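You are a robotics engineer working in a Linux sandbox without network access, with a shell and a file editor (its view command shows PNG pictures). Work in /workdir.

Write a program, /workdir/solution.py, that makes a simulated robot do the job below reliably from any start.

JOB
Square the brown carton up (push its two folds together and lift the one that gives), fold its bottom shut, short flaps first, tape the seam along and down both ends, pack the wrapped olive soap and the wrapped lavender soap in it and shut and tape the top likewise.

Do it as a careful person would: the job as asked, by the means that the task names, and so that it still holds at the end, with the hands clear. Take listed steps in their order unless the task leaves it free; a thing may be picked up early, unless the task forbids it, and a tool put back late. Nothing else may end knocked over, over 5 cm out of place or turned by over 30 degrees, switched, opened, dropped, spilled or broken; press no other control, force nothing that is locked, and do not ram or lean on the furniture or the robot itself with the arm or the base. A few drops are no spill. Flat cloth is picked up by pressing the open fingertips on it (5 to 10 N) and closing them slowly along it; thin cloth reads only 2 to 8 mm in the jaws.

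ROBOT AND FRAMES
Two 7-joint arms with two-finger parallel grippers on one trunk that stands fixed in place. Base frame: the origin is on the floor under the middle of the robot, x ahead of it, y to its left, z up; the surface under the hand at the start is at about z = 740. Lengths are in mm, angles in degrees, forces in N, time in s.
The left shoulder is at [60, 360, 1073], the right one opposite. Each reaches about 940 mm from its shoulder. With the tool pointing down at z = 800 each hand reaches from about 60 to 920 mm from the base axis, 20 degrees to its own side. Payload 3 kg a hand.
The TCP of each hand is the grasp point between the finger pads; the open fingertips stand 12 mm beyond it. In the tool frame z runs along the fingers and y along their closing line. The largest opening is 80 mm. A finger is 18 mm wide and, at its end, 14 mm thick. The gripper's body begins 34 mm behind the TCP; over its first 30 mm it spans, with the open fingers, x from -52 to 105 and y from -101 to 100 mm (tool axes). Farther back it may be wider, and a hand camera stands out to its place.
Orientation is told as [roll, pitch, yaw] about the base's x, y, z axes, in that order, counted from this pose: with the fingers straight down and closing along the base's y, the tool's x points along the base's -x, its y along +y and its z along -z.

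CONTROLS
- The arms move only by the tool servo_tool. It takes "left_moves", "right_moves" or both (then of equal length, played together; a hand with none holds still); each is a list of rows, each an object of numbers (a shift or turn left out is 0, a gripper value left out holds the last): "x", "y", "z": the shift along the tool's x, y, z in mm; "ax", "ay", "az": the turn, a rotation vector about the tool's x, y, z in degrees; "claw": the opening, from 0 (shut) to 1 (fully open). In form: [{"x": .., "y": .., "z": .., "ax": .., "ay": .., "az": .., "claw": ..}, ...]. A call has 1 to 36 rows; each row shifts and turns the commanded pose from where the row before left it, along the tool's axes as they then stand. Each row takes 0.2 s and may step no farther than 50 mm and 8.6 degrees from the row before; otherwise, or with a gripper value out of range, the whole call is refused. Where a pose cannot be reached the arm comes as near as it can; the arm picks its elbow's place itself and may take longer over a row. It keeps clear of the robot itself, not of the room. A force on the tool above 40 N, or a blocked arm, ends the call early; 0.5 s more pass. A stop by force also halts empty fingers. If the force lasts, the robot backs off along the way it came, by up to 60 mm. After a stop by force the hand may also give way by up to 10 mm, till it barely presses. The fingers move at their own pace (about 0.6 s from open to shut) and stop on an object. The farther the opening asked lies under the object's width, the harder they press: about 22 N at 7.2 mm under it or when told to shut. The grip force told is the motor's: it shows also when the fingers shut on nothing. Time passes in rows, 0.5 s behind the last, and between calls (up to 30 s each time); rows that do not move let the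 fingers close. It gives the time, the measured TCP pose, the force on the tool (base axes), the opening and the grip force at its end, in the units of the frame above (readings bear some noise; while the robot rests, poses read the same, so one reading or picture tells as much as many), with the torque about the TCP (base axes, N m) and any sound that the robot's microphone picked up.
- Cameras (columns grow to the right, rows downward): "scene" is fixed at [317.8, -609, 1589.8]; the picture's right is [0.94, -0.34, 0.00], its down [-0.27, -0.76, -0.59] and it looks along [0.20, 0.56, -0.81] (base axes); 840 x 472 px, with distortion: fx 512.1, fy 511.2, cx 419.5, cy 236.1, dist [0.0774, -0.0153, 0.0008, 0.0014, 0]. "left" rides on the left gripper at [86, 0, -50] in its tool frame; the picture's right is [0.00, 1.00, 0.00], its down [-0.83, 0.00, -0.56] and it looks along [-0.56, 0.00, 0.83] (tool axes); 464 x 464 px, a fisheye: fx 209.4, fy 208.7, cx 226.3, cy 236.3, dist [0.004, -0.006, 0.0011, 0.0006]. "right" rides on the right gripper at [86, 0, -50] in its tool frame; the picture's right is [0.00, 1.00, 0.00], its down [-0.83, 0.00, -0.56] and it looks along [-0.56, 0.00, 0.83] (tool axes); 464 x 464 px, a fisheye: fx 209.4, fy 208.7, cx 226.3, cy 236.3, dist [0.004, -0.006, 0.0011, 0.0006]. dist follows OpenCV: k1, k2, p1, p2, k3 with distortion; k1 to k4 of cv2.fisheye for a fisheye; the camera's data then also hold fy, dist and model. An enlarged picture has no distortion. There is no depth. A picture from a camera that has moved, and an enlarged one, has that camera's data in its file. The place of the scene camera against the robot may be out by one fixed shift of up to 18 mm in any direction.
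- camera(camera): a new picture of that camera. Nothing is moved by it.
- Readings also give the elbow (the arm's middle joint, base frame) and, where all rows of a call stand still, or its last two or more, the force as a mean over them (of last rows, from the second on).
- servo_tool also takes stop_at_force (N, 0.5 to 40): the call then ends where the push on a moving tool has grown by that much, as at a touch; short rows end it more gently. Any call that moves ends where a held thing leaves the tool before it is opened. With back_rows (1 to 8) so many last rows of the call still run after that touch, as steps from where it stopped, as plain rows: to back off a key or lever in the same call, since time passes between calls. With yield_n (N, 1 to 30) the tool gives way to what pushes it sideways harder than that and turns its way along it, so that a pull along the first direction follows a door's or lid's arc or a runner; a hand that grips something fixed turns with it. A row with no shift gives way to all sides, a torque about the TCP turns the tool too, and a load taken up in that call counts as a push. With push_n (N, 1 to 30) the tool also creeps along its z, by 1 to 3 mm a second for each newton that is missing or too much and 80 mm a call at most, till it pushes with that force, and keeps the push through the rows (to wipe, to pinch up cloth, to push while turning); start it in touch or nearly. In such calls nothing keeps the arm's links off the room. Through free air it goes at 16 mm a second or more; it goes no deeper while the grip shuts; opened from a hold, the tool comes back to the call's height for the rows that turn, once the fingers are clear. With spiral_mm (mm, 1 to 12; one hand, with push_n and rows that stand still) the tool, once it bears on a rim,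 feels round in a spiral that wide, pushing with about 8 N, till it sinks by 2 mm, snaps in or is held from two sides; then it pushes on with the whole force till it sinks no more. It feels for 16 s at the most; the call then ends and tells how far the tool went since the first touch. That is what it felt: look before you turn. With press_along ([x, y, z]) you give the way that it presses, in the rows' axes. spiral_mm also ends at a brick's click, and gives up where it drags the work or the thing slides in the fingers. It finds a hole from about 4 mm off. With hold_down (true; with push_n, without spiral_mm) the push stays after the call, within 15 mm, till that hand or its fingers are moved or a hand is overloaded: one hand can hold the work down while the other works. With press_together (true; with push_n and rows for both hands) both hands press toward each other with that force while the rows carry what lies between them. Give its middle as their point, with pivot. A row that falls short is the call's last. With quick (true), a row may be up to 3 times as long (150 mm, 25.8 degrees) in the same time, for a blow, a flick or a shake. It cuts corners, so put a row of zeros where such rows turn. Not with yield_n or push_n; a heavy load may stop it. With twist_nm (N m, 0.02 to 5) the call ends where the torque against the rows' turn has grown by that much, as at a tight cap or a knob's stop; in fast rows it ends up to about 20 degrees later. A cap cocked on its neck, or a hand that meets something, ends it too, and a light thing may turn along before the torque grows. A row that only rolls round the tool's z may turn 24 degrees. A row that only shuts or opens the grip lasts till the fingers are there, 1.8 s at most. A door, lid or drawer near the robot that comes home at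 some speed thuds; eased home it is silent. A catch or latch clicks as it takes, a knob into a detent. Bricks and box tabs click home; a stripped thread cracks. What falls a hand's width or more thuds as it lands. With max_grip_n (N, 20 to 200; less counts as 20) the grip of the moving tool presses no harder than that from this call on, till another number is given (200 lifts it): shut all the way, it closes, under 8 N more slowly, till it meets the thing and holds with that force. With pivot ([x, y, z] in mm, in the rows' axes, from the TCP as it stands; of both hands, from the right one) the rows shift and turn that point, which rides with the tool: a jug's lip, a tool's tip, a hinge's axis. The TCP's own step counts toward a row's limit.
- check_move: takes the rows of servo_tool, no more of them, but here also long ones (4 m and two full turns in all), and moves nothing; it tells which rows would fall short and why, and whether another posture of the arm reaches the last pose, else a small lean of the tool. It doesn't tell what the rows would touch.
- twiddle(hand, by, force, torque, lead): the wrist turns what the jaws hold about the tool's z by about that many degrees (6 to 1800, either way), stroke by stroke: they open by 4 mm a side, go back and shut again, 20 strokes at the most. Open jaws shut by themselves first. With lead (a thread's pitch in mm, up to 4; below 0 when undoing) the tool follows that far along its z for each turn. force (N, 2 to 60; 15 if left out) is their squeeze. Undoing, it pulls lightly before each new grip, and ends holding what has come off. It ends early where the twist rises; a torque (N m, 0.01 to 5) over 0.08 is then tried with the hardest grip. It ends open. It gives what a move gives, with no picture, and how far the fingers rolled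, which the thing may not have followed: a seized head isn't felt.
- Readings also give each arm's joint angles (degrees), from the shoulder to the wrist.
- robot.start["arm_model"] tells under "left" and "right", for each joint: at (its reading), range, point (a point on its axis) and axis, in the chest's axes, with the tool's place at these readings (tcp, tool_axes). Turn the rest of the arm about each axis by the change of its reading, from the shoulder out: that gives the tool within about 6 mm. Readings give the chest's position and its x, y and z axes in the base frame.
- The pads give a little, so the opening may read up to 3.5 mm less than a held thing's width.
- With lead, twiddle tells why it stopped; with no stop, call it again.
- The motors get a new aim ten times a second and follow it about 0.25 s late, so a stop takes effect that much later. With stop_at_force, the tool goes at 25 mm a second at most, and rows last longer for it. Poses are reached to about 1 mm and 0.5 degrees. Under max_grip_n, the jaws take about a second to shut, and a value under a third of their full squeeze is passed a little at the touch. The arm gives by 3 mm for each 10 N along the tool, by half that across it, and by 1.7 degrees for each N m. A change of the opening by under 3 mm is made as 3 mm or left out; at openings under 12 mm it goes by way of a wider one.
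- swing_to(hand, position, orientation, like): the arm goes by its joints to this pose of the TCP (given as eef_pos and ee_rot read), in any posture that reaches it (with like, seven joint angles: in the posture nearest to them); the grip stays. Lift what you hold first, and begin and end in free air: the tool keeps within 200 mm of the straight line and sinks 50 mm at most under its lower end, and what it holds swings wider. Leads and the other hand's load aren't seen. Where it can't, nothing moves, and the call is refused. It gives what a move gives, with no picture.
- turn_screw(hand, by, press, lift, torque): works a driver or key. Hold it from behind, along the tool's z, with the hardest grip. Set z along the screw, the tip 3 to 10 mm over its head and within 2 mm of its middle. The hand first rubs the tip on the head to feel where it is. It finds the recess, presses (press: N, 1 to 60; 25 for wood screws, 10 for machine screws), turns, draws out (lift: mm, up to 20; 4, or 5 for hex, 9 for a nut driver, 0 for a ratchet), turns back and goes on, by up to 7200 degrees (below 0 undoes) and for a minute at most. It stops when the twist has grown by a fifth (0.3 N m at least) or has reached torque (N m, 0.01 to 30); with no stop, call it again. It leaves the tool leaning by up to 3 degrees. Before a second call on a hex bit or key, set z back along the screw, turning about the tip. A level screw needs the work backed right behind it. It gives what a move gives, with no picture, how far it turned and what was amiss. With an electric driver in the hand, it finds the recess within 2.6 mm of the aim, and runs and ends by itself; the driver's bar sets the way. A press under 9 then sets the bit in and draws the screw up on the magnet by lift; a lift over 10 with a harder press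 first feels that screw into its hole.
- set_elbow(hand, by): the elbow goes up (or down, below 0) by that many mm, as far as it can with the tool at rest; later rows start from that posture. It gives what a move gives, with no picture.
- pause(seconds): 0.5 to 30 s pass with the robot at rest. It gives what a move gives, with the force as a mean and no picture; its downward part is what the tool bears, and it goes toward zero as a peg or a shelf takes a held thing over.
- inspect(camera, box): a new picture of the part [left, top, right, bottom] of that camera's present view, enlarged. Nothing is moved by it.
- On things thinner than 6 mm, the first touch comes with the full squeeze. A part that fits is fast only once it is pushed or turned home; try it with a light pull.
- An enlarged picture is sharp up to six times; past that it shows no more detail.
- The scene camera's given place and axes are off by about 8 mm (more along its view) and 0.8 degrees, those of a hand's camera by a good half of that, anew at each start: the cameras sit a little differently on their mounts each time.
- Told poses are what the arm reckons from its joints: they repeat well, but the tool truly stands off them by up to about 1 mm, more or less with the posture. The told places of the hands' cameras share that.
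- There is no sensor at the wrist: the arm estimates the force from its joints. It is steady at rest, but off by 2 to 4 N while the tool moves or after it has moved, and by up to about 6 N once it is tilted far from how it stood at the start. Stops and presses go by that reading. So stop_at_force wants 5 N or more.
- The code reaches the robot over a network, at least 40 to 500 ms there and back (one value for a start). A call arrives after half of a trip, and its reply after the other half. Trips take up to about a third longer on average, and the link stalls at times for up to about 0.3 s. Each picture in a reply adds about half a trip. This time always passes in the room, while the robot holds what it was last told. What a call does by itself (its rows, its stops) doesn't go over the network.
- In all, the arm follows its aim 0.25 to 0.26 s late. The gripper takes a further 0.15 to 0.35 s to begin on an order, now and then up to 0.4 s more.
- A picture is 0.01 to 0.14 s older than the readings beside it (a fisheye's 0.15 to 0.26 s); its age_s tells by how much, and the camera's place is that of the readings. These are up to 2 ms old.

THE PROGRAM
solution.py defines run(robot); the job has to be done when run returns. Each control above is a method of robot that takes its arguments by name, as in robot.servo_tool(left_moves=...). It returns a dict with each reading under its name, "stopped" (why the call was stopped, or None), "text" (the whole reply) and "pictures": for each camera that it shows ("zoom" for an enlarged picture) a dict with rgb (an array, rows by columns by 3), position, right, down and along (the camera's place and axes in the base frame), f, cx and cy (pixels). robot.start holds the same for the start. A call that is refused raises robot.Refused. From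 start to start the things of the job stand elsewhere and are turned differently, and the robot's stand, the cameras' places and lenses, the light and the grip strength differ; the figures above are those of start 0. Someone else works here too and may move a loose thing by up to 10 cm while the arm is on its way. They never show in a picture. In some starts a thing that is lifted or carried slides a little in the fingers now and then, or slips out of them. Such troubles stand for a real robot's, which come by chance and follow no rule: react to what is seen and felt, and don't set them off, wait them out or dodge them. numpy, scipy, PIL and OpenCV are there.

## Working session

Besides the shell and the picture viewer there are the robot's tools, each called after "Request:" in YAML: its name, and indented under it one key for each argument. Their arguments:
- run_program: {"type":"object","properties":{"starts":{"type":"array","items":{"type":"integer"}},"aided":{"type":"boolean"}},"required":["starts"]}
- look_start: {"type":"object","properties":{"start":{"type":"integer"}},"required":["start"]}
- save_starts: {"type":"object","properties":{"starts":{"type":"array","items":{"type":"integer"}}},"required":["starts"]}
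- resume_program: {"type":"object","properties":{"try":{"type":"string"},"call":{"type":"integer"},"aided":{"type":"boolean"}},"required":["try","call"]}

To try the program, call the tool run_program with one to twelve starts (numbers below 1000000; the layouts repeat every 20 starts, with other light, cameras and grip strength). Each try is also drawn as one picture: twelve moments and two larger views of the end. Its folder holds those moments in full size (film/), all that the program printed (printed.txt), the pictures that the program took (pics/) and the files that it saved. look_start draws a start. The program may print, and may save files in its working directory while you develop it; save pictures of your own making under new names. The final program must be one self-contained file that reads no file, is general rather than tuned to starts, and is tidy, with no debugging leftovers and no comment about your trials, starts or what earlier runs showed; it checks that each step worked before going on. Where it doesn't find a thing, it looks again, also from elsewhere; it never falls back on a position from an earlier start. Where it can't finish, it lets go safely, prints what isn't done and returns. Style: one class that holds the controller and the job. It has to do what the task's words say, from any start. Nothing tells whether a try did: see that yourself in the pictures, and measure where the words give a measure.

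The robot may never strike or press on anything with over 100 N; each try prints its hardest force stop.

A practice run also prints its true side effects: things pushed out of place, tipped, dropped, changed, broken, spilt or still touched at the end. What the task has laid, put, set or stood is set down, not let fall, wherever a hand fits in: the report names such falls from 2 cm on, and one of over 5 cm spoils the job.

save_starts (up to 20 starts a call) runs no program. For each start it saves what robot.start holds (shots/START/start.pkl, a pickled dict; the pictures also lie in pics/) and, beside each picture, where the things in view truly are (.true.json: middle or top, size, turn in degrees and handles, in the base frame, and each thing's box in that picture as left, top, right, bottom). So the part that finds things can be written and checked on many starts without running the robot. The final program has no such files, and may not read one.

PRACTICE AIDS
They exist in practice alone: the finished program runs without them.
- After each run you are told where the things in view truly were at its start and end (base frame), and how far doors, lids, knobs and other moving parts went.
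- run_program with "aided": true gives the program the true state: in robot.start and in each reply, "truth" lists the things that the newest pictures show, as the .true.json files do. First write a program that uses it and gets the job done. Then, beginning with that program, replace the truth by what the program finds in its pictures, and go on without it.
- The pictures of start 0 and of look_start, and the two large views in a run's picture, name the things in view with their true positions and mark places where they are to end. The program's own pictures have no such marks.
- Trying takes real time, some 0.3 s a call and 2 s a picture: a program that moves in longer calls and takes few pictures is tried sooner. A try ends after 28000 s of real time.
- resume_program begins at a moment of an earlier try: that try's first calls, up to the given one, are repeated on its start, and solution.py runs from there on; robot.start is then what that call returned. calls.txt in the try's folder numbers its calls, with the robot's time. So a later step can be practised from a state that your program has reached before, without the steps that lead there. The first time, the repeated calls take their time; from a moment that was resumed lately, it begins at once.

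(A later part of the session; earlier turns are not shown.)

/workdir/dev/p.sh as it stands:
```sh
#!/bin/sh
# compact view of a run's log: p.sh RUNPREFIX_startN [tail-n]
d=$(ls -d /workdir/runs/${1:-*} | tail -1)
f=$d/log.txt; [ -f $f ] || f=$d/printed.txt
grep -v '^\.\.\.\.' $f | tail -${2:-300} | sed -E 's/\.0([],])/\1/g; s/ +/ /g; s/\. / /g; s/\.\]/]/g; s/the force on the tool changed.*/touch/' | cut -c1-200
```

Request:
run_program:
  starts: [0,2,4,5,10,13]
  aided: true

```text
start 0: the program ran to its end; ended at 529 s after 252 calls; force stops 0; side effects: none; picture: runs/047_start0/film.png
truly, at the start (base frame, mm): brown carton middle [425.0, -111.0, 742.0], turned -85.0 degrees; wrapped olive soap middle [424.0, 80.0, 760.0], turned 91.0 degrees; brown carton inside top [381.0, -115.0, 818.0], turned -85.0 degrees; wrapped lavender soap middle [569.0, 51.0, 760.0], turned -17.0 degrees; brown carton back top flap middle [528.0, -252.0, 751.0], turned to 0.0 degrees (shut 90.0, open 0.0); brown carton right top flap middle [527.0, -287.0, 744.0], turned to -0.0 degrees (shut 90.0, open 0.0); brown carton back wall middle [439.0, -260.0, 751.0], turned to 178.0 degrees (shut 90.0, open 0.0); brown carton right wall middle [442.0, -295.0, 744.0], turned to 2.0 degrees (shut 90.0, open 0.0); brown carton front top flap middle [514.0, -102.0, 742.0], turned to 0.0 degrees (shut 90.0, open 0.0); brown carton left top flap middle [507.0, -68.0, 748.0], turned to 0.0 degrees (shut 90.0, open 0.0); brown carton back bottom flap middle [351.0, -268.0, 751.0], turned to 0.0 degrees (shut 90.0, open 0.0); brown carton left wall middle [422.0, -76.0, 748.0], turned to 2.0 degrees (shut 90.0, open 0.0); brown carton right bottom flap middle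 [358.0, -303.0, 744.0], turned to -0.0 degrees (shut 90.0, open 0.0); brown carton front bottom flap middle [337.0, -119.0, 742.0], turned to 0.0 degrees (shut 90.0, open 0.0); brown carton left bottom flap middle [338.0, -83.0, 748.0], turned to 0.0 degrees (shut 90.0, open 0.0); leaflet middle [916.0, -199.0, 873.0], turned -92.0 degrees
truly, at the end (base frame, mm): brown carton middle [556.0, 6.0, 792.0], turned -178.0 degrees; wrapped olive soap middle [550.0, 80.0, 765.0], turned 93.0 degrees; brown carton inside top [553.0, 84.0, 750.0], turned -178.0 degrees; wrapped lavender soap middle [696.0, 320.0, 760.0], turned 180.0 degrees; brown carton back top flap middle [544.0, 183.0, 875.0], turned to -42.7 degrees (shut 90.0, open 0.0); brown carton left top flap middle [662.0, 85.0, 879.0], turned to 0.0 degrees (shut 90.0, open 0.0); brown carton back wall middle [544.0, 159.0, 796.0], turned to 92.4 degrees (shut 90.0, open 0.0); brown carton left wall middle [662.0, 87.0, 794.0], turned to 87.6 degrees (shut 90.0, open 0.0); brown carton left bottom flap middle [624.0, 85.0, 747.0], turned to 89.7 degrees (shut 90.0, open 0.0); brown carton back bottom flap middle [546.0, 122.0, 744.0], turned to 88.5 degrees (shut 90.0, open 0.0); brown carton front top flap middle [557.0, -20.0, 872.0], turned to -39.9 degrees (shut 90.0, open 0.0); brown carton front bottom flap middle [555.0, 46.0, 742.0], turned to 88.7 degrees (shut 90.0, open 0.0); brown carton right bottom flap middle [477.0, 83.0, 747.0], turned to 89.7 degrees (shut 90.0, open 0.0); brown carton right top flap middle [439.0, 76.0, 879.0], turned to 0.0 degrees (shut 90.0, open 0.0); brown carton right wall middle [438.0, 79.0, 794.0], turned to 87.6 degrees (shut 90.0, open 0.0); red tape gun middle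 [545.0, -584.0, 769.0], turned 9.0 degrees
truly, parts that move: brown carton back top flap turns from 90 (shut) to 0 (open) degrees: 0 at the start, -86.6 to 0.7 on the way, -42.7 at the end; brown carton right top flap turns from 90 (shut) to 0 (open) degrees: -0 at the start, -0 to -0 on the way, 0 at the end; brown carton back wall turns from 90 (shut) to 0 (open) degrees: 178 at the start, 45.1 to 178 on the way, 92.4 at the end; brown carton right wall turns from 90 (shut) to 0 (open) degrees: 2 at the start, 2 to 134.9 on the way, 87.6 at the end; brown carton front top flap turns from 90 (shut) to 0 (open) degrees: 0 at the start, -81.4 to 1.1 on the way, -39.9 at the end; brown carton left top flap turns from 90 (shut) to 0 (open) degrees: 0 at the start, 0 to 0 on the way, 0 at the end; brown carton back bottom flap turns from 90 (shut) to 0 (open) degrees: 0 at the start, -81 to 90.4 on the way, 88.5 at the end; brown carton left wall turns from 90 (shut) to 0 (open) degrees: 2 at the start, 2 to 134.9 on the way, 87.6 at the end
FAILED the left hand does not get through

start 2: the program ran to its end; ended at 428 s after 242 calls; force stops 0; side effects: none; picture: runs/047_start2/film.png
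truly, at the start (base frame, mm): brown carton middle [429.0, -122.0, 742.0], turned -79.0 degrees; wrapped olive soap middle [454.0, 96.0, 760.0], turned -77.0 degrees; brown carton inside top [385.0, -130.0, 818.0], turned -79.0 degrees; wrapped lavender soap middle [667.0, 69.0, 760.0], turned -112.0 degrees; brown carton back top flap middle [545.0, -252.0, 751.0], turned to 0.0 degrees (shut 90.0, open 0.0); brown carton back wall middle [458.0, -269.0, 751.0], turned to 178.0 degrees (shut 90.0, open 0.0); brown carton left top flap middle [506.0, -71.0, 748.0], turned to 0.0 degrees (shut 90.0, open 0.0); brown carton front top flap middle [516.0, -105.0, 742.0], turned to 0.0 degrees (shut 90.0, open 0.0); brown carton back bottom flap middle [371.0, -286.0, 751.0], turned to 0.0 degrees (shut 90.0, open 0.0); brown carton left wall middle [422.0, -87.0, 748.0], turned to 2.0 degrees (shut 90.0, open 0.0); brown carton front bottom flap middle [342.0, -139.0, 742.0], turned to 0.0 degrees (shut 90.0, open 0.0); brown carton left bottom flap middle [339.0, -104.0, 748.0], turned to 0.0 degrees (shut 90.0, open 0.0); leaflet middle [898.0, -183.0, 873.0], turned -108.0 degrees
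truly, at the end (base frame, mm): brown carton middle [557.0, 13.0, 792.0], turned -176.0 degrees; wrapped olive soap middle [555.0, 84.0, 764.0], turned -86.0 degrees; brown carton inside top [552.0, 89.0, 748.0], turned -176.0 degrees; wrapped lavender soap middle [694.0, 320.0, 760.0], turned 180.0 degrees; brown carton back top flap middle [540.0, 190.0, 872.0], turned to -40.6 degrees (shut 90.0, open 0.0); brown carton left top flap middle [661.0, 96.0, 877.0], turned to 0.0 degrees (shut 90.0, open 0.0); brown carton left wall middle [661.0, 96.0, 792.0], turned to 87.9 degrees (shut 90.0, open 0.0); brown carton back wall middle [541.0, 166.0, 792.0], turned to 92.1 degrees (shut 90.0, open 0.0); brown carton left bottom flap middle [623.0, 93.0, 746.0], turned to 89.9 degrees (shut 90.0, open 0.0); brown carton back bottom flap middle [544.0, 127.0, 742.0], turned to 90.1 degrees (shut 90.0, open 0.0); brown carton front top flap middle [558.0, -12.0, 873.0], turned to -39.4 degrees (shut 90.0, open 0.0); brown carton front bottom flap middle [554.0, 51.0, 742.0], turned to 90.2 degrees (shut 90.0, open 0.0); brown carton right bottom flap middle [475.0, 86.0, 746.0], turned to 89.9 degrees (shut 90.0, open 0.0); brown carton right top flap middle [438.0, 82.0, 877.0], turned to 1.4 degrees (shut 90.0, open 0.0); brown carton right wall middle [437.0, 82.0, 792.0], turned to 87.9 degrees (shut 90.0, open 0.0); leaflet middle [898.0, -183.0, 873.0], turned -108.0 degrees
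truly, parts that move: brown carton back top flap turns from 90 (shut) to 0 (open) degrees: 0 at the start, -83.6 to 1.3 on the way, -40.6 at the end; brown carton back wall turns from 90 (shut) to 0 (open) degrees: 178 at the start, 45 to 178 on the way, 92.1 at the end; brown carton left top flap turns from 90 (shut) to 0 (open) degrees: 0 at the start, 0 to 0 on the way, 0 at the end; brown carton front top flap turns from 90 (shut) to 0 (open) degrees: 0 at the start, -81.2 to 1.4 on the way, -39.4 at the end; brown carton back bottom flap turns from 90 (shut) to 0 (open) degrees: 0 at the start, -82.7 to 90.3 on the way, 90.1 at the end; brown carton left wall turns from 90 (shut) to 0 (open) degrees: 2 at the start, 2 to 135 on the way, 87.9 at the end; brown carton front bottom flap turns from 90 (shut) to 0 (open) degrees: 0 at the start, -81.2 to 90.3 on the way, 90.2 at the end; brown carton left bottom flap turns from 90 (shut) to 0 (open) degrees: 0 at the start, 0 to 166.1 on the way, 89.9 at the end
FAILED the left hand does not get through

start 4: the program ran to its end; ended at 99 s after 51 calls; force stops 0; side effects: none; picture: runs/047_start4/film.png
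truly, at the start (base frame, mm): brown carton middle [674.0, -240.0, 742.0], turned -96.0 degrees; wrapped olive soap middle [557.0, 168.0, 760.0], turned -151.0 degrees; brown carton inside top [630.0, -235.0, 818.0], turned -96.0 degrees; wrapped lavender soap middle [591.0, 14.0, 760.0], turned 161.0 degrees; brown carton back bottom flap middle [570.0, -380.0, 751.0], turned to 0.0 degrees (shut 90.0, open 0.0); brown carton right bottom flap middle [570.0, -415.0, 744.0], turned to -0.0 degrees (shut 90.0, open 0.0); brown carton front bottom flap middle [586.0, -231.0, 742.0], turned to 0.0 degrees (shut 90.0, open 0.0); brown carton back wall middle [658.0, -389.0, 751.0], turned to 178.0 degrees (shut 90.0, open 0.0); brown carton left bottom flap middle [594.0, -196.0, 748.0], turned to 0.0 degrees (shut 90.0, open 0.0); brown carton right wall middle [654.0, -424.0, 744.0], turned to 2.0 degrees (shut 90.0, open 0.0); brown carton left wall middle [678.0, -205.0, 748.0], turned to 2.0 degrees (shut 90.0, open 0.0); brown carton back top flap middle [747.0, -399.0, 751.0], turned to 0.0 degrees (shut 90.0, open 0.0); brown carton right top flap middle [739.0, -433.0, 744.0], turned to -0.0 degrees (shut 90.0, open 0.0); brown carton front top flap middle [763.0, -250.0, 742.0], turned to 0.0 degrees (shut 90.0, open 0.0); brown carton left top flap middle [763.0, -215.0, 748.0], turned to 0.0 degrees (shut 90.0, open 0.0); red tape gun middle [639.0, -636.0, 769.0], turned 10.0 degrees
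truly, at the end (base frame, mm): brown carton middle [674.0, -240.0, 742.0], turned -96.0 degrees; wrapped olive soap middle [441.0, 300.0, 760.0], turned 0.0 degrees; brown carton inside top [630.0, -235.0, 818.0], turned -96.0 degrees; wrapped lavender soap middle [696.0, 321.0, 760.0], turned 0.0 degrees; brown carton back wall middle [658.0, -389.0, 751.0], turned to 178.0 degrees (shut 90.0, open 0.0); brown carton left wall middle [678.0, -205.0, 748.0], turned to 2.0 degrees (shut 90.0, open 0.0); brown carton right wall middle [654.0, -424.0, 744.0], turned to 2.0 degrees (shut 90.0, open 0.0); brown carton back top flap middle [747.0, -399.0, 751.0], turned to 0.0 degrees (shut 90.0, open 0.0); brown carton left bottom flap middle [594.0, -196.0, 748.0], turned to 0.0 degrees (shut 90.0, open 0.0); brown carton back bottom flap middle [570.0, -380.0, 751.0], turned to 0.0 degrees (shut 90.0, open 0.0); brown carton right top flap middle [739.0, -433.0, 744.0], turned to -0.0 degrees (shut 90.0, open 0.0); brown carton left top flap middle [763.0, -215.0, 748.0], turned to 0.0 degrees (shut 90.0, open 0.0); brown carton right bottom flap middle [570.0, -415.0, 744.0], turned to -0.0 degrees (shut 90.0, open 0.0); brown carton front bottom flap middle [586.0, -231.0, 742.0], turned to 0.0 degrees (shut 90.0, open 0.0); brown carton front top flap middle [763.0, -250.0, 742.0], turned to 0.0 degrees (shut 90.0, open 0.0); red tape gun middle [639.0, -636.0, 769.0], turned 10.0 degrees
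truly, parts that move: brown carton back bottom flap turns from 90 (shut) to 0 (open) degrees: 0 at the start, 0 to 0 on the way, 0 at the end; brown carton right bottom flap turns from 90 (shut) to 0 (open) degrees: -0 at the start, -0 to -0 on the way, -0 at the end; brown carton front bottom flap turns from 90 (shut) to 0 (open) degrees: 0 at the start, 0 to 0 on the way, 0 at the end; brown carton back wall turns from 90 (shut) to 0 (open) degrees: 178 at the start, 178 to 178 on the way, 178 at the end; brown carton left bottom flap turns from 90 (shut) to 0 (open) degrees: 0 at the start, 0 to 0 on the way, 0 at the end; brown carton right wall turns from 90 (shut) to 0 (open) degrees: 2 at the start, 2 to 2 on the way, 2 at the end; brown carton left wall turns from 90 (shut) to 0 (open) degrees: 2 at the start, 2 to 2 on the way, 2 at the end; brown carton back top flap turns from 90 (shut) to 0 (open) degrees: 0 at the start, 0 to 0 on the way, 0 at the end
FAILED the hands do not get through

start 5: the program ran to its end; ended at 459 s after 261 calls; force stops 0; side effects: none; picture: runs/047_start5/film.png
truly, at the start (base frame, mm): brown carton middle [481.0, 44.0, 742.0], turned -103.0 degrees; wrapped olive soap middle [489.0, 226.0, 760.0], turned 164.0 degrees; brown carton inside top [438.0, 54.0, 818.0], turned -103.0 degrees; wrapped lavender soap middle [676.0, 146.0, 760.0], turned 125.0 degrees; brown carton back top flap middle [535.0, -121.0, 751.0], turned to 0.0 degrees (shut 90.0, open 0.0); brown carton front top flap middle [568.0, 25.0, 742.0], turned to 0.0 degrees (shut 90.0, open 0.0); brown carton back wall middle [449.0, -102.0, 751.0], turned to 178.0 degrees (shut 90.0, open 0.0); brown carton left top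 flap middle [572.0, 60.0, 748.0], turned to 0.0 degrees (shut 90.0, open 0.0); leaflet middle [939.0, -96.0, 873.0], turned -93.0 degrees; brown carton left wall middle [489.0, 78.0, 748.0], turned to 2.0 degrees (shut 90.0, open 0.0); brown carton back bottom flap middle [362.0, -83.0, 751.0], turned to 0.0 degrees (shut 90.0, open 0.0); brown carton left bottom flap middle [406.0, 97.0, 748.0], turned to 0.0 degrees (shut 90.0, open 0.0); brown carton front bottom flap middle [394.0, 63.0, 742.0], turned to 0.0 degrees (shut 90.0, open 0.0); red tape gun middle [589.0, -486.0, 769.0], turned 10.0 degrees
truly, at the end (base frame, mm): brown carton middle [549.0, 14.0, 792.0], turned -178.0 degrees; wrapped olive soap middle [548.0, 86.0, 764.0], turned 91.0 degrees; wrapped lavender soap middle [723.0, 321.0, 760.0], turned 0.0 degrees; brown carton left top flap middle [655.0, 94.0, 877.0], turned to -0.0 degrees (shut 90.0, open 0.0); brown carton back top flap middle [538.0, 192.0, 872.0], turned to -39.8 degrees (shut 90.0, open 0.0); brown carton left wall middle [655.0, 94.0, 792.0], turned to 87.7 degrees (shut 90.0, open 0.0); brown carton back wall middle [539.0, 167.0, 792.0], turned to 92.3 degrees (shut 90.0, open 0.0); brown carton left bottom flap middle [617.0, 91.0, 745.0], turned to 89.7 degrees (shut 90.0, open 0.0); brown carton back bottom flap middle [540.0, 129.0, 742.0], turned to 90.0 degrees (shut 90.0, open 0.0); brown carton front top flap middle [549.0, -10.0, 873.0], turned to -38.8 degrees (shut 90.0, open 0.0); brown carton front bottom flap middle [548.0, 52.0, 742.0], turned to 90.0 degrees (shut 90.0, open 0.0); red tape gun middle [593.0, -486.0, 769.0], turned 9.0 degrees; brown carton right bottom flap middle [470.0, 90.0, 745.0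], turned to 89.7 degrees (shut 90.0, open 0.0); brown carton right top flap middle [433.0, 88.0, 877.0], turned to 1.3 degrees (shut 90.0, open 0.0); brown carton right wall middle [432.0, 88.0, 792.0], turned to 87.7 degrees (shut 90.0, open 0.0)
truly, parts that move: brown carton back top flap turns from 90 (shut) to 0 (open) degrees: 0 at the start, -81.7 to 0.9 on the way, -39.8 at the end; brown carton front top flap turns from 90 (shut) to 0 (open) degrees: 0 at the start, -80.5 to 0.8 on the way, -38.8 at the end; brown carton back wall turns from 90 (shut) to 0 (open) degrees: 178 at the start, 45.1 to 178 on the way, 92.3 at the end; brown carton left top flap turns from 90 (shut) to 0 (open) degrees: 0 at the start, 0 to 0 on the way, -0 at the end; brown carton left wall turns from 90 (shut) to 0 (open) degrees: 2 at the start, 2 to 134.9 on the way, 87.7 at the end; brown carton back bottom flap turns from 90 (shut) to 0 (open) degrees: 0 at the start, -82.5 to 90.3 on the way, 90 at the end; brown carton left bottom flap turns from 90 (shut) to 0 (open) degrees: 0 at the start, 0 to 165.3 on the way, 89.7 at the end; brown carton front bottom flap turns from 90 (shut) to 0 (open) degrees: 0 at the start, -81.4 to 90.3 on the way, 90 at the end
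FAILED the left hand does not get through

start 10: the program ran to its end; ended at 599 s after 331 calls; force stops 0; side effects: none; picture: runs/047_start10/film.png
truly, at the start (base frame, mm): brown carton middle [629.0, -208.0, 742.0], turned -24.0 degrees; wrapped olive soap middle [597.0, 107.0, 760.0], turned -73.0 degrees; brown carton inside top [611.0, -249.0, 818.0], turned -24.0 degrees; wrapped lavender soap middle [708.0, 37.0, 760.0], turned -80.0 degrees; brown carton left bottom flap middle [563.0, -272.0, 748.0], turned to 0.0 degrees (shut 90.0, open 0.0); brown carton front bottom flap middle [593.0, -289.0, 742.0], turned to 0.0 degrees (shut 90.0, open 0.0); brown carton left wall middle [597.0, -194.0, 748.0], turned to 2.0 degrees (shut 90.0, open 0.0); brown carton back bottom flap middle [730.0, -350.0, 751.0], turned to 0.0 degrees (shut 90.0, open 0.0); brown carton left top flap middle [631.0, -116.0, 748.0], turned to 0.0 degrees (shut 90.0, open 0.0); brown carton front top flap middle [665.0, -127.0, 742.0], turned to 0.0 degrees (shut 90.0, open 0.0); brown carton back wall middle [766.0, -269.0, 751.0], turned to 178.0 degrees (shut 90.0, open 0.0); brown carton back top flap middle [802.0, -188.0, 751.0], turned to 0.0 degrees (shut 90.0, open 0.0); red tape gun middle [689.0, -636.0, 769.0], turned 10.0 degrees
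truly, at the end (base frame, mm): brown carton middle [554.0, 0.0, 793.0], turned -175.0 degrees; brown carton left top flap middle [618.0, 82.0, 839.0], turned to 90.0 degrees (shut 90.0, open 0.0); brown carton front top flap middle [550.0, 38.0, 843.0], turned to 90.3 degrees (shut 90.0, open 0.0); brown carton back top flap middle [539.0, 114.0, 843.0], turned to 90.3 degrees (shut 90.0, open 0.0); brown carton left wall middle [656.0, 86.0, 793.0], turned to 88.3 degrees (shut 90.0, open 0.0); brown carton right top flap middle [471.0, 70.0, 839.0], turned to 90.0 degrees (shut 90.0, open 0.0); brown carton back wall middle [535.0, 152.0, 792.0], turned to 91.7 degrees (shut 90.0, open 0.0); brown carton left bottom flap middle [618.0, 82.0, 746.0], turned to 89.7 degrees (shut 90.0, open 0.0); brown carton front bottom flap middle [550.0, 38.0, 742.0], turned to 89.9 degrees (shut 90.0, open 0.0); brown carton back bottom flap middle [539.0, 114.0, 742.0], turned to 89.9 degrees (shut 90.0, open 0.0); red tape gun middle [693.0, -638.0, 769.0], turned 9.0 degrees
truly, parts that move: brown carton left bottom flap turns from 90 (shut) to 0 (open) degrees: 0 at the start, 0 to 168.4 on the way, 89.7 at the end; brown carton front bottom flap turns from 90 (shut) to 0 (open) degrees: 0 at the start, -82.6 to 90.3 on the way, 89.9 at the end; brown carton left wall turns from 90 (shut) to 0 (open) degrees: 2 at the start, 2 to 134.9 on the way, 88.3 at the end; brown carton back bottom flap turns from 90 (shut) to 0 (open) degrees: 0 at the start, -82.3 to 90.3 on the way, 89.9 at the end; brown carton left top flap turns from 90 (shut) to 0 (open) degrees: 0 at the start, 0 to 165.8 on the way, 90 at the end; brown carton front top flap turns from 90 (shut) to 0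 (open) degrees: 0 at the start, -83.9 to 90.3 on the way, 90.3 at the end; brown carton back wall turns from 90 (shut) to 0 (open) degrees: 178 at the start, 45.1 to 178 on the way, 91.7 at the end; brown carton back top flap turns from 90 (shut) to 0 (open) degrees: 0 at the start, -84 to 90.3 on the way, 90.3 at the end
FAILED the tape tears early or is not cut

start 13: the program ran to its end; ended at 448 s after 254 calls; force stops 1, the hardest at 40 N; side effects: none; picture: runs/047_start13/film.png
truly, at the start (base frame, mm): brown carton middle [653.0, -86.0, 742.0], turned -80.0 degrees; wrapped olive soap middle [493.0, 187.0, 760.0], turned -162.0 degrees; brown carton inside top [609.0, -93.0, 818.0], turned -80.0 degrees; wrapped lavender soap middle [734.0, 190.0, 760.0], turned 34.0 degrees; brown carton back bottom flap middle [591.0, -249.0, 751.0], turned to 0.0 degrees (shut 90.0, open 0.0); brown carton front bottom flap middle [565.0, -101.0, 742.0], turned to 0.0 degrees (shut 90.0, open 0.0); brown carton left bottom flap middle [563.0, -66.0, 748.0], turned to 0.0 degrees (shut 90.0, open 0.0); brown carton back wall middle [679.0, -233.0, 751.0], turned to 178.0 degrees (shut 90.0, open 0.0); brown carton left wall middle [647.0, -51.0, 748.0], turned to 2.0 degrees (shut 90.0, open 0.0); brown carton right bottom flap middle [601.0, -283.0, 744.0], turned to -0.0 degrees (shut 90.0, open 0.0); brown carton right wall middle [685.0, -268.0, 744.0], turned to 2.0 degrees (shut 90.0, open 0.0); brown carton back top flap middle [766.0, -218.0, 751.0], turned to 0.0 degrees (shut 90.0, open 0.0); brown carton front top flap middle [740.0, -70.0, 742.0], turned to 0.0 degrees (shut 90.0, open 0.0); brown carton left top flap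 middle [730.0, -36.0, 748.0], turned to 0.0 degrees (shut 90.0, open 0.0); brown carton right top flap middle [768.0, -253.0, 744.0], turned to -0.0 degrees (shut 90.0, open 0.0); red tape gun middle [639.0, -486.0, 769.0], turned 10.0 degrees
truly, at the end (base frame, mm): brown carton middle [539.0, 10.0, 792.0], turned 180.0 degrees; wrapped olive soap middle [538.0, 78.0, 765.0], turned -91.0 degrees; wrapped lavender soap middle [739.0, 319.0, 760.0], turned 0.0 degrees; brown carton left top flap middle [648.0, 84.0, 879.0], turned to 0.0 degrees (shut 90.0, open 0.0); brown carton left wall middle [648.0, 86.0, 794.0], turned to 87.6 degrees (shut 90.0, open 0.0); brown carton back top flap middle [533.0, 187.0, 875.0], turned to -42.8 degrees (shut 90.0, open 0.0); brown carton back wall middle [533.0, 163.0, 796.0], turned to 92.4 degrees (shut 90.0, open 0.0); brown carton left bottom flap middle [609.0, 86.0, 747.0], turned to 89.7 degrees (shut 90.0, open 0.0); brown carton back bottom flap middle [533.0, 126.0, 744.0], turned to 88.6 degrees (shut 90.0, open 0.0); brown carton front top flap middle [539.0, -17.0, 872.0], turned to -40.0 degrees (shut 90.0, open 0.0); brown carton front bottom flap middle [539.0, 49.0, 742.0], turned to 88.7 degrees (shut 90.0, open 0.0); red tape gun middle [642.0, -487.0, 769.0], turned 9.0 degrees; brown carton right top flap middle [425.0, 85.0, 879.0], turned to 1.5 degrees (shut 90.0, open 0.0); brown carton right wall middle [424.0, 87.0, 794.0], turned to 87.6 degrees (shut 90.0, open 0.0)
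truly, parts that move: brown carton back bottom flap turns from 90 (shut) to 0 (open) degrees: 0 at the start, -81.5 to 90.3 on the way, 88.6 at the end; brown carton front bottom flap turns from 90 (shut) to 0 (open) degrees: 0 at the start, -82.4 to 90.3 on the way, 88.7 at the end; brown carton left bottom flap turns from 90 (shut) to 0 (open) degrees: 0 at the start, 0 to 169.3 on the way, 89.7 at the end; brown carton back wall turns from 90 (shut) to 0 (open) degrees: 178 at the start, 45.2 to 178 on the way, 92.4 at the end; brown carton left wall turns from 90 (shut) to 0 (open) degrees: 2 at the start, 2 to 134.8 on the way, 87.6 at the end; brown carton right bottom flap turns from 90 (shut) to 0 (open) degrees: -0 at the start, -0 to 166.5 on the way, 89.7 at the end; brown carton right wall turns from 90 (shut) to 0 (open) degrees: 2 at the start, 2 to 134.8 on the way, 87.6 at the end; brown carton back top flap turns from 90 (shut) to 0 (open) degrees: 0 at the start, -87.9 to 1.4 on the way, -42.8 at the end
FAILED the left hand does not get through
```

```bash
cd /workdir; for s in 0 2 5 13; do echo "--- $s"; sh dev/p.sh 047_start$s 9; done; echo --- 4;  sh dev/p.sh 047_start4 8; echo --- 10; sh dev/p.sh 047_start10 60
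```

```text
--- 0
elbow l [ 550 242 1064] q[-91 32 107 130 -19 57 -63] r [ 550 -78 1063] q[ 14 0 12 121 17 53 -73]
 >> 243 left hand out of reach, approached as far as the arm can: row 1
elbow l [ 551 240 1064] q[-110 15 122 130 2 55 -78] r [ 550 -78 1063] q[ 14 0 12 122 17 53 -73]
[246] standing [550.4 81 2.4 -39.3 -2.1] 0.89 err [ 0.4 -2 0.4] W88 b:90,90,89,88 t:0,0,-40,-43
lavender [ 694.1 319.3 -180.1 40 ] [696 320 180]
park lavender [ 694.1 319.3 -180.1 40 ] [ 694.1 319.3 -180.1]
 >> 252 left hand out of reach, approached as far as the arm can: row 2 (row 2: joint 3, 7 at its end (1 is at the shoulder); short by 11.0 mm and 1.0 degrees)
FAILED the left hand does not get through ['pack', 'pack_soap', 'pick_soap', 'go', 'need']
q l [719 319 874] q[-155 -32 164 119 44 2 -210] r [ 550 -278 1063] q[ 4 -8 0 130 18 58 -95]
--- 2
elbow l [ 550 250 1063] q[-97 26 110 130 -12 56 -69] r [ 550 -70 1063] q[ 22 1 6 121 17 53 -72]
 >> 233 left hand out of reach, approached as far as the arm can: row 1
elbow l [ 550 249 1063] q[-131 11 141 131 9 55 -85] r [ 550 -71 1063] q[ 22 1 6 121 17 52 -72]
[236] standing [550.6 89.5 3.5 -39.9 -2.3] 0.89 err [ 1.6 0.5 -0.5] W88 b:90,90,90,90 t:0,1,-39,-41
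lavender [ 693 321.5 -180 40 ] [694 320 180]
park lavender [ 693 321.5 -180 40 ] [ 693 321.5 -180 ]
 >> 242 left hand out of reach, approached as far as the arm can: row 2 (row 2: joint 3, 7 at its end (1 is at the shoulder); short by 11.0 mm and 1.0 degrees)
FAILED the left hand does not get through ['pack', 'pack_soap', 'pick_soap', 'go', 'need']
q l [718 321 875] q[-154 -31 163 119 43 2 -209] r [ 550 -271 1063] q[ 12 -9 -6 130 17 58 -93]
--- 5
[245|435s] set 752.0 52.0 C [549, 14, 792] y-178.0 t90 W88 b:90,90,90,90 t:-0,2,-39,-40 FL [-2 -1 -1] FR [ 0 1 -1]
 >> 247 the left forearm leant on something, up to 21 N
inside [548.1 88.1 -88.9 40 ] {'name': 'wrapped olive soap', 'centre': [548, 86, 764], 'size': [120, 52, 40], 'yaw': 91, 'tilt': 0, 'foot_top_z': [744, 784]}
[255] standing [544.3 91.2 1.6 -40.6 -1.8] 0.91 err [ 0.8 0.2 -0.4] W88 b:90,90,90,90 t:-0,1,-39,-40
lavender [ 723.1 323.5 -180.9 40 ] [723 321 0]
park lavender [ 723.1 323.5 -180.9 40 ] [ 723.1 323.5 -180.9]
 >> 261 left hand out of reach, approached as far as the arm can: row 3 (row 3: joint 3, 7 at its end (1 is at the shoulder); short by 31.0 mm and 1.0 degrees)
FAILED the left hand does not get through ['pack', 'pack_soap', 'pick_soap', 'go', 'need']
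q l [748 322 865] q[-156 -36 163 112 42 5 -208] r [ 544 -269 1063] q[ -2 -10 8 131 19 58 -95]
--- 13
[238|424s] set 753.5 51.9 C [538, 9, 792] y180.0 t88 W88 b:90,90,89,89 t:0,2,-40,-43 FL [-1 1 -0] FR [ 1 0 -1]
 >> 240 the left forearm leant on something, up to 13 N
inside [538.1 79.3 -90.9 40 ] {'name': 'wrapped olive soap', 'centre': [538, 78, 765], 'size': [120, 52, 40], 'yaw': -91, 'tilt': 1, 'foot_top_z': [743, 786]}
[248] standing [536 86.5 0.2 -42 -2.1] 0.91 err [-0 0 0.2] W88 b:90,90,89,89 t:0,2,-40,-43
lavender [ 740.1 322.2 -180.4 40 ] [739 319 0]
park lavender [ 740.1 322.2 -180.4 40 ] [ 740.1 322.2 -180.4]
 >> 254 left hand out of reach, approached as far as the arm can: row 3 (row 3: joint 3, 7 at its end (1 is at the shoulder); short by 12.0 mm and 1.0 degrees)
FAILED the left hand does not get through ['pack', 'pack_soap', 'pick_soap', 'go', 'need']
q l [765 321 844] q[-157 -41 164 108 43 6 -209] r [ 536 -274 1063] q[ 17 -11 -11 133 15 57 -92]
--- 4
olive [443.7 300.5 0.5 40 ] [441 300 0]
park olive [443.7 300.5 0.5 40 ] [443.7 300.5 0.5]
== 2 park_soaps call 45
flat [ 667.5 -314.7 263.5] err [ 1.3 -0.1 -0.5]
route [ 667.5 -314.7 263.5] [560 15 270]
 >> 51 left hand out of reach, approached as far as the arm can: row 3 (row 3: the arm is stretched; short by 5.0 mm and 0.0 degrees)
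FAILED the hands do not get through ['slide_flat', 'both', 'need']
q l [ 674 -154 773] q[ 37 83 11 27 -12 71 -51] r [ 665 -364 770] q[ 12 39 -12 113 15 30 -97]
--- 10
q l [618 92 932] q[-93 -45 112 112 49 55 0] r [ 314 68 1046] q[ 8 -11 35 155 127 74 -31]
 >> 167 heard: rip, rip
[168] near wall true [-124.2 -1.1 -60.2] in-hand [ 1.5 -0.8 -1 ] turn -0.2 pitch -0.0 FR [-1 3 -4] FL [ 0 -0 9] w 22.0 rip
 >> 169 heard: snap
[170] cut true [-123.4 -0.1 -58.5] in-hand [ 1 0.7 -0.3] turn 0.2 pitch 0.1 FR [-4 2 -6] FL [ 2 -0 9] w 22.0 snap rip
 >> 172 right hand out of reach, approached as far as the arm can: row 4 (row 4: the arm would meet the other arm; short by 27.0 mm and 0.0 degrees)
[182] standing [550 86 5 87 1.5] 0.9 err [-0 1.5 -0 ] W88 b:90,90,90,89 t:0,nan,1,1
tapelook l [ 728 231 1026] q[-29 38 50 86 -19 72 -94] r [ 372 -61 1027] q[ 3 -27 39 149 29 46 -44]
== 10 tape call 193
[196|345s] pinched FL [-5 9 2] FR [ 1 -6 2]
[197|352s] turned C [561, 10, 926] y-175.0 t90 Wnan b:90,90,90,89 t:0,nan,1,1 FL [-4 12 2] FR [ 1 -6 -1]
[199|358s] down C [561, 10, 792] y-175.0 t89 Wnan b:90,90,90,89 t:0,nan,1,1 FL [-6 12 8] FR [ 2 -8 6]
[206] standing [549.7 86.8 5.6 -1.9 -1.2] 0.95 err [-0.8 0.3 0.6] W88 b:90,90,90,89 t:0,-0,1,1
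== 11 turn_over call 206
[209|376s] spread FL [-5 -2 8] FR [-1 3 6]
[214] standing [549.5 83.8 4.3 -40.7 -1.3] 0.94 err [-0.5 -1.2 0.3] W88 b:90,90,90,89 t:0,-0,-41,-41
olive [ 698.9 310.3 -180.4 40 ] [696 309 180]
park olive [ 698.9 310.3 -180.4 40 ] [ 695 300 -180]
olive [ 693.4 300.9 -180.5 40 ] [691 300 180]
park olive [ 693.4 300.9 -180.5 40 ] [ 693.4 300.9 -180.5]
 STOP 239 stopped in row 26 (left hand): touch
[239|429s] set 748.3 51.8 C [553, 0, 794] y-175.0 t91 W88 b:90,90,90,89 t:0,-0,-41,-41 FL [-1 1 2] FR [1 1 2]
inside [549 78.8 -86.2 40 ] {'name': 'wrapped olive soap', 'centre': [550, 80, 766], 'size': [120, 52, 40], 'yaw': -86, 'tilt': 4, 'foot_top_z': [743, 788]}
[249] standing [542.1 77.2 5.3 -39.9 -1.3] 0.88 err [-1.4 1.7 0.3] W88 b:90,90,90,89 t:0,-0,-41,-41
lavender [ 772.2 381 -180.5 40 ] [ 770 380 -180]
park lavender [ 772.2 381 -180.5 40 ] [ 772.2 381 -180.5]
 STOP 261 stopped in row 16 (left hand): touch
[261|467s] set 787.7 51.8 C [553, -1, 793] y-175.0 t90 W88 b:90,90,89,89 t:0,-0,-41,-40 FL [0 0 2] FR [3 1 1]
inside [540.6 74.2 -84.6 40 ] {'name': 'wrapped lavender soap', 'centre': [542, 76, 805], 'size': [120, 52, 40], 'yaw': -85, 'tilt': 4, 'foot_top_z': [783, 828]}
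[271] standing [542.3 76.8 5.1 -40.1 -1.4] 0.83 err [-1.2 1.3 0.1] W88 b:90,90,89,89 t:0,-0,-41,-40
== 12 pack call 271
q l [726 94 905] q[ 8 48 19 72 -10 71 -59] r [358 62 906] q[ 15 10 40 137 -28 31 -18]
[273|488s] stroked C [553, -1, 794] y-175.0 t90 W88 b:90,90,90,90 t:143,145,-41,-40 FL [-5 -1 6] FR [3 0 4]
[275|490s] creased C [553, -1, 793] y-175.0 t90 W88 b:90,90,90,90 t:166,170,-41,-40 FL [-8 0 2] FR [6 1 1]
[281] standing [542.8 76.7 5.1 -39.9 -1.5] 0.82 err [-0.2 1.2 0.1] W88 b:90,90,90,90 t:86,88,-41,-40
== 13 fold_short_flaps call 281
[283|505s] long C [553, 0, 794] y-175.0 t90 W88 b:90,90,90,90 t:90,90,90,90 FL [-3 3 12] FR [-0 -6 12]
[289] standing [542.3 78 5.7 45.1 -2.1] 0.95 err [-0.7 1.5 0.7] W88 b:90,90,90,90 t:88,88,45,45
== 14 fold_long_flaps call 289
[292|520s] held C [553, 0, 793] y-175.0 t90 W88 b:90,nan,90,90 t:90,90,90,90 FL [-2 1 15] FR [-1 2 -1]
gun [ 693 -636.6 9.1] [ 692 -638 9]
grip 40.9
q l [457 68 858] q[-10 17 43 140 -33 27 67] r [ 734 94 1093] q[ 6 48 24 72 82 67 62]
[303] start true [162.4 0.7 72.9] in-hand [0.3 1.6 0.3] turn 0.5 pitch -0.1 FR [ 1 4 -4] FL [-2 -0 13] w 22.0 snap rip
[306] far wall true [127.1 -3 -68.9] in-hand [-1.1 7.5 0.1] turn 2.5 pitch 0.0 FR [ 8 5 -6] FL [-3 -0 14] w 22.4 rip
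 >> 307 heard: rip, snap, rip, rip
 STOP 308 stopped in row 9 (right hand): touch
[309] touch 0.4 true [104.3 -0.9 13.5] in-hand [-0.6 1.4 0.6] turn 0.5 pitch 0.4 FR [ 2 4 -4] FL [-2 -0 5] w 22.0 snap rip
 >> 310 heard: rip, rip
[311] mid true [21.8 -0 13.6] in-hand [-0.3 1.1 -0.6] turn 0.3 pitch -0.5 FR [1 2 6] FL [-2 -1 3] w 22.0 snap rip
 >> 314 heard: rip, rip, rip
[315] end true [-93.7 0.4 13.5] in-hand [-0.4 2.7 -0.6] turn 0.9 pitch -0.4 FR [3 2 6] FL [-2 1 3] w 22.0 snap rip
[319] leant true [-96.3 1 14.5] in-hand [-0.4 1.3 -0.2] turn 0.6 pitch -0.1 FR [ 2 4 -2] FL [-2 2 8] w 22.0 snap rip
q l [610 84 858] q[ -5 32 32 115 -33 37 55] r [308 52 972] q[ 1 4 39 155 121 76 -44]
 >> 320 heard: rip, rip, snap, rip, rip
[321] near wall true [-123.7 1.4 -61.1] in-hand [ 1 -0.3 0.1] turn 0.1 pitch 0.4 FR [-3 3 -5] FL [0 1 8] w 22.0 snap rip
 >> 322 heard: snap
[323] cut true [-124.7 0.2 -59.8] in-hand [ 0.7 -0.8 0 ] turn -0.1 pitch 0.3 FR [-3 2 -5] FL [0 1 8] w 22.0 snap rip
FAILED the tape tears early or is not cut ['_t', 'tape', 'roll_tape', 'need']
q l [610 85 955] q[ -9 21 38 114 -22 46 47] r [ 660 -662 998] q[-31 25 5 94 -2 61 -34]
```

```bash
cd /workdir; for s in 0 2 5 10 13; do echo "--- $s"; sh dev/p.sh 047_start$s | grep -E 'far wall|near wall|touch -?[0-9]|cut true|heard.*snap|leant on|reach|limit|grip ' | cut -c1-170; done
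```

```text
--- 0
[79|152s] limit C [561, 68, 742] y-90.0 t0 W135 b:0,-0,0,0 t:0,0,0,0 FL [-1 1 -0] FR [-1 1 1]
 >> 95 left hand out of reach, approached as far as the arm can: row 1
grip 22.1
grip 21.9
[162] far wall true [126.2 -0.5 -68.8] in-hand [-0.6 9.8 0.7] turn 3.3 pitch 0.4 FR [ 4 -0 -6] FL [-0 0 8] w 22.8
[165] touch 1.5 true [102.9 -0.9 16 ] in-hand [ 0.8 0 -0.2] turn -0.0 pitch -0.2 FR [-1 1 -4] FL [ 1 -0 1] w 22.1 rip
[177] near wall true [-123.6 0.3 -61.2] in-hand [ 0.7 -4 -0.5] turn -1.5 pitch 0.0 FR [-4 1 -8] FL [2 1 6] w 22.6 rip
 >> 178 heard: snap
[179] cut true [-125.8 0.3 -59.6] in-hand [ 1.5 -5.8 0.3] turn -2.0 pitch 0.0 FR [-6 2 -7] FL [2 1 6] w 22.6 rip snap
 >> 243 left hand out of reach, approached as far as the arm can: row 1
 >> 252 left hand out of reach, approached as far as the arm can: row 2 (row 2: joint 3, 7 at its end (1 is at the shoulder); short by 11.0 mm and 1.0 degrees)
--- 2
[79|126s] limit C [558, 68, 742] y-90.0 t0 W135 b:0,-0,0,0 t:0,0,0,0 FL [ 1 0 -0] FR [-3 2 1]
 >> 95 left hand out of reach, approached as far as the arm can: row 1
grip 38.8
[152] far wall true [125.7 -1.3 -66.3] in-hand [ 1 5.1 -0.2] turn 1.6 pitch -0.1 FR [ 3 -1 -4] FL [-2 1 8] w 22.2
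[155] touch -1.8 true [104.7 -1.2 13.6] in-hand [ 1.8 1.1 -0.4] turn 0.3 pitch 0.1 FR [-3 -3 -2] FL [0 1 0] w 22.0 rip
[167] near wall true [-121.6 0.5 -60.9] in-hand [ 1.7 0.4 -0.5] turn 0.1 pitch -0.2 FR [-7 -2 -4] FL [2 0 3] w 22.0 rip
 >> 168 heard: snap
[169] cut true [-121.4 0.5 -59.5] in-hand [ 1.3 1.7 -0.5] turn 0.3 pitch -0.4 FR [-10 -3 -2] FL [2 0 3] w 22.0 rip snap
 >> 225 the left forearm leant on something, up to 45 N
 >> 227 the left forearm leant on something, up to 14 N
 >> 228 the left forearm leant on something, up to 7 N
 >> 233 left hand out of reach, approached as far as the arm can: row 1
 >> 242 left hand out of reach, approached as far as the arm can: row 2 (row 2: joint 3, 7 at its end (1 is at the shoulder); short by 11.0 mm and 1.0 degrees)
--- 5
[100|154s] limit C [561, 69, 742] y-91.0 t0 W135 b:0,-0,0,0 t:0,-0,0,0 FL [-2 2 2] FR [2 2 1]
grip 27.7
[172] far wall true [124.6 -3.3 -68.4] in-hand [-0.7 7.7 -0.1] turn 2.5 pitch -0.4 FR [ 7 2 -4] FL [-3 0 8] w 22.6
[175] touch 0.7 true [104.2 -1.2 13.5] in-hand [-0.9 1.8 0.8] turn 0.6 pitch 0.3 FR [ 3 2 -2] FL [-1 0 0] w 21.9 rip
[187] near wall true [-121.7 1.8 -60.9] in-hand [-0.9 -0.6 0.2] turn -0.1 pitch -0.2 FR [-1 0 -4] FL [2 0 7] w 22.1 rip
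 >> 188 heard: snap
[189] cut true [-121.5 1.6 -59.5] in-hand [-0.9 -0.1 0.5] turn -0.2 pitch 0.2 FR [-2 1 -5] FL [2 0 7] w 22.1 snap rip
 >> 191 right hand out of reach, approached as far as the arm can: row 4 (row 4: the arm would meet the other arm; short by 27.0 mm and 0.0 degrees)
 >> 245 the left forearm leant on something, up to 49 N
 >> 247 the left forearm leant on something, up to 21 N
 >> 261 left hand out of reach, approached as far as the arm can: row 3 (row 3: joint 3, 7 at its end (1 is at the shoulder); short by 31.0 mm and 1.0 degrees)
--- 10
[80|130s] limit C [571, 57, 742] y-89.0 t0 W135 b:0,0,0,0 t:0,-0,0,0 FL [-2 0 3] FR [4 1 1]
 >> 96 left hand out of reach, approached as far as the arm can: row 1
grip 41.0
[153] far wall true [126.8 -3.2 -68.8] in-hand [-0.8 7.8 -0.8] turn 2.6 pitch -0.2 FR [ 9 5 -3] FL [-5 -0 12] w 22.4
[156] touch 0.3 true [104.3 -1.3 14.5] in-hand [ 0.5 2 -0.3] turn 0.6 pitch -0.0 FR [ 5 3 -2] FL [-2 0 4] w 22.0 rip
[168] near wall true [-124.2 -1.1 -60.2] in-hand [ 1.5 -0.8 -1 ] turn -0.2 pitch -0.0 FR [-1 3 -4] FL [ 0 -0 9] w 22.0 rip
 >> 169 heard: snap
[170] cut true [-123.4 -0.1 -58.5] in-hand [ 1 0.7 -0.3] turn 0.2 pitch 0.1 FR [-4 2 -6] FL [ 2 -0 9] w 22.0 snap rip
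 >> 172 right hand out of reach, approached as far as the arm can: row 4 (row 4: the arm would meet the other arm; short by 27.0 mm and 0.0 degrees)
grip 40.9
[306] far wall true [127.1 -3 -68.9] in-hand [-1.1 7.5 0.1] turn 2.5 pitch 0.0 FR [ 8 5 -6] FL [-3 -0 14] w 22.4 rip
 >> 307 heard: rip, snap, rip, rip
[309] touch 0.4 true [104.3 -0.9 13.5] in-hand [-0.6 1.4 0.6] turn 0.5 pitch 0.4 FR [ 2 4 -4] FL [-2 -0 5] w 22.0 snap rip
 >> 320 heard: rip, rip, snap, rip, rip
[321] near wall true [-123.7 1.4 -61.1] in-hand [ 1 -0.3 0.1] turn 0.1 pitch 0.4 FR [-3 3 -5] FL [0 1 8] w 22.0 snap rip
 >> 322 heard: snap
[323] cut true [-124.7 0.2 -59.8] in-hand [ 0.7 -0.8 0 ] turn -0.1 pitch 0.3 FR [-3 2 -5] FL [0 1 8] w 22.0 snap rip
--- 13
 STOP 62 stopped in row 4 (left hand): the force on the tool passed its limit at 40 N (the readings are from after the stop); the commanded pose is now the measured one F
[80|128s] limit C [569, 61, 742] y-90.0 t0 W135 b:0,-0,0,0 t:0,-0,0,0 FL [ 0 -1 2] FR [ 0 -1 1]
grip 21.9
grip 22.0
[165] far wall true [128.9 -3.6 -70.3] in-hand [-3 12.6 -1.7] turn 4.0 pitch -0.1 FR [ 5 0 -5] FL [-1 -0 10] w 22.9
[168] touch 3.6 true [102.7 -1.4 15.1] in-hand [-2.2 -0.2 -0.3] turn -0.2 pitch 0.6 FR [ 0 1 -4] FL [ 1 -1 4] w 22.0 rip
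[180] near wall true [-122.8 -1.9 -60.9] in-hand [-1.4 -1.6 -1.4] turn -0.4 pitch 0.7 FR [-3 2 -5] FL [ 0 -0 11] w 22.2 rip
 >> 181 heard: snap
[182] cut true [-124.6 -2.1 -58.9] in-hand [-0.9 -3.5 -1 ] turn -1.1 pitch 0.5 FR [-2 3 -6] FL [ 0 -1 11] w 22.4 rip snap
 >> 184 right hand out of reach, approached as far as the arm can: row 3 (row 3: the arm would meet the other arm; short by 10.0 mm and 0.0 degrees)
 >> 238 the left forearm leant on something, up to 45 N
 >> 240 the left forearm leant on something, up to 13 N
 >> 254 left hand out of reach, approached as far as the arm can: row 3 (row 3: joint 3, 7 at its end (1 is at the shoulder); short by 12.0 mm and 1.0 degrees)
```

View /workdir/runs/047_start10/film.png

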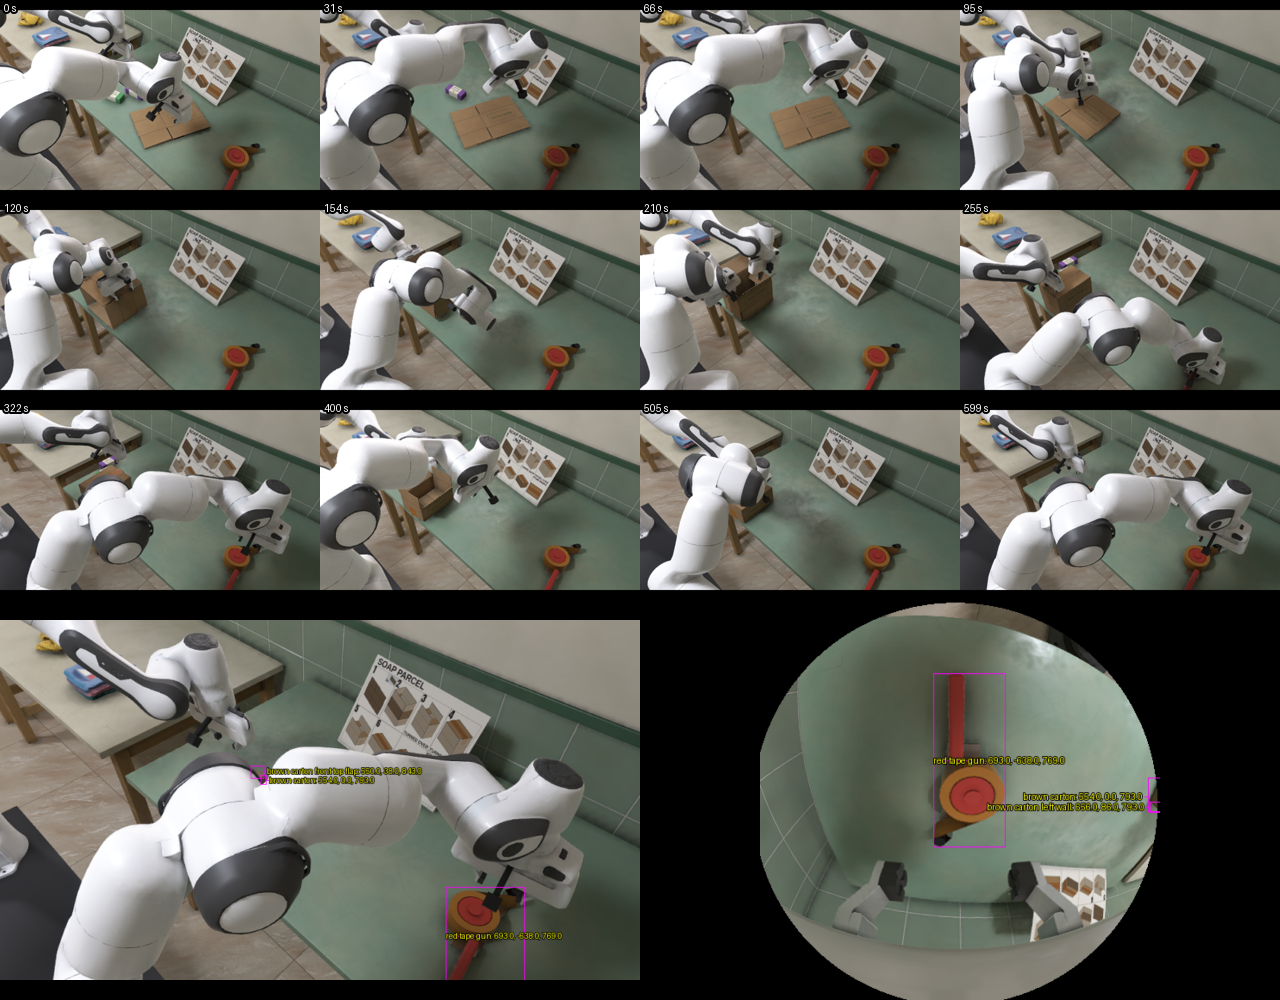

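```bash
cd /workdir; cat tmp/t2.py; ls runs/047_start*/pics/*zoom*.png; cat dev/m.py; grep -E '^ *(30[3-9]|32[0-3]) ' runs/047_start10/calls.txt | cut -c1-220
```

```text
exec(open('/workdir/dev/off.py').read())
c, fs = load_run('032', 10)
place = vec(*eval(sys.argv[2])); rim = float(sys.argv[3]) if len(sys.argv) > 3 else 917
d = glob.glob(f'/workdir/runs/{sys.argv[1]}*')[0]
ims = []
for f, e in zip(sorted(glob.glob(d + '/pics/*zoom.png'))[-2:], (1, -1)):
    p = pic(f); hand = 'left' if e > 0 else 'right'
    told = np.column_stack([p['right'], p['down'], p['along']])
    # mount error expressed in the parent camera
    par = sorted(glob.glob(d + f'/pics/*{hand}.png'))[-1]; v = V(c, par)
    A = v['axes'] @ v['told'][1].T @ told
    S = 3
    ys = np.arange(-90, 90, 1 / S); ss = np.arange(-110, 60, 1 / S)[::-1]
    Yg, Sg = np.meshgrid(ys, ss)
    P = np.stack([e * (113 - np.maximum(Sg, 0)), Yg, np.minimum(Sg, 0) + 1.5], -1)
    l = (placed(place, P, rim) - v['position']) @ A
    uv = (l[..., :2] / l[..., 2:] * p['f'] + (p['cx'], p['cy'])).astype(np.float32)
    im = cv2.remap(cv2.imread(f), uv[..., 0], uv[..., 1], cv2.INTER_LINEAR)
    for s in range(-100, 60, 20):
        r = int((60 - s) * S); cv2.line(im, (0, r), (25, r), (255, 255, 0)); cv2.putText(im, str(s), (28, r + 4), 0, 0.45, (255, 255, 0))
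    ims.append(im)
cv2.imwrite('tmp/a.jpg', np.hstack(ims))
runs/047_start0/pics/236_zoom.png
runs/047_start0/pics/237_zoom.png
runs/047_start10/pics/220_zoom.png
runs/047_start10/pics/221_zoom.png
runs/047_start13/pics/232_zoom.png
runs/047_start13/pics/233_zoom.png
runs/047_start2/pics/220_zoom.png
runs/047_start2/pics/221_zoom.png
runs/047_start5/pics/242_zoom.png
runs/047_start5/pics/243_zoom.png
import sys,cv2,numpy as np
# usage: m.py out cols height files...
out,cols,h=sys.argv[1],int(sys.argv[2]),int(sys.argv[3])
ims=[]
for f in sys.argv[4:]:
    im=cv2.imread(f); s=h/im.shape[0]
    im=cv2.resize(im,None,fx=s,fy=s,interpolation=cv2.INTER_AREA if s<1 else cv2.INTER_CUBIC)[:h]
    cv2.putText(im,f.split('/')[-1][:-4],(5,18),0,0.6,(0,255,255),2)
    ims.append(im)
w=max(i.shape[1] for i in ims)
ims=[np.pad(i,((0,h-i.shape[0]),(0,w-i.shape[1]),(0,0))) for i in ims]
while len(ims)%cols: ims.append(np.zeros_like(ims[0]))
cv2.imwrite(out,np.vstack([np.hstack(ims[j:j+cols]) for j in range(0,len(ims),cols)]),[cv2.IMWRITE_JPEG_QUALITY,88])
303 541.3 s camera
304 543.5 s servo_tool
305 545.8 s servo_tool
306 545.9 s camera
307 550.4 s servo_tool
308 552.9 s servo_tool
309 552.9 s camera
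320 576.6 s servo_tool
321 576.7 s camera
322 578.8 s servo_tool
323 578.9 s camera
```

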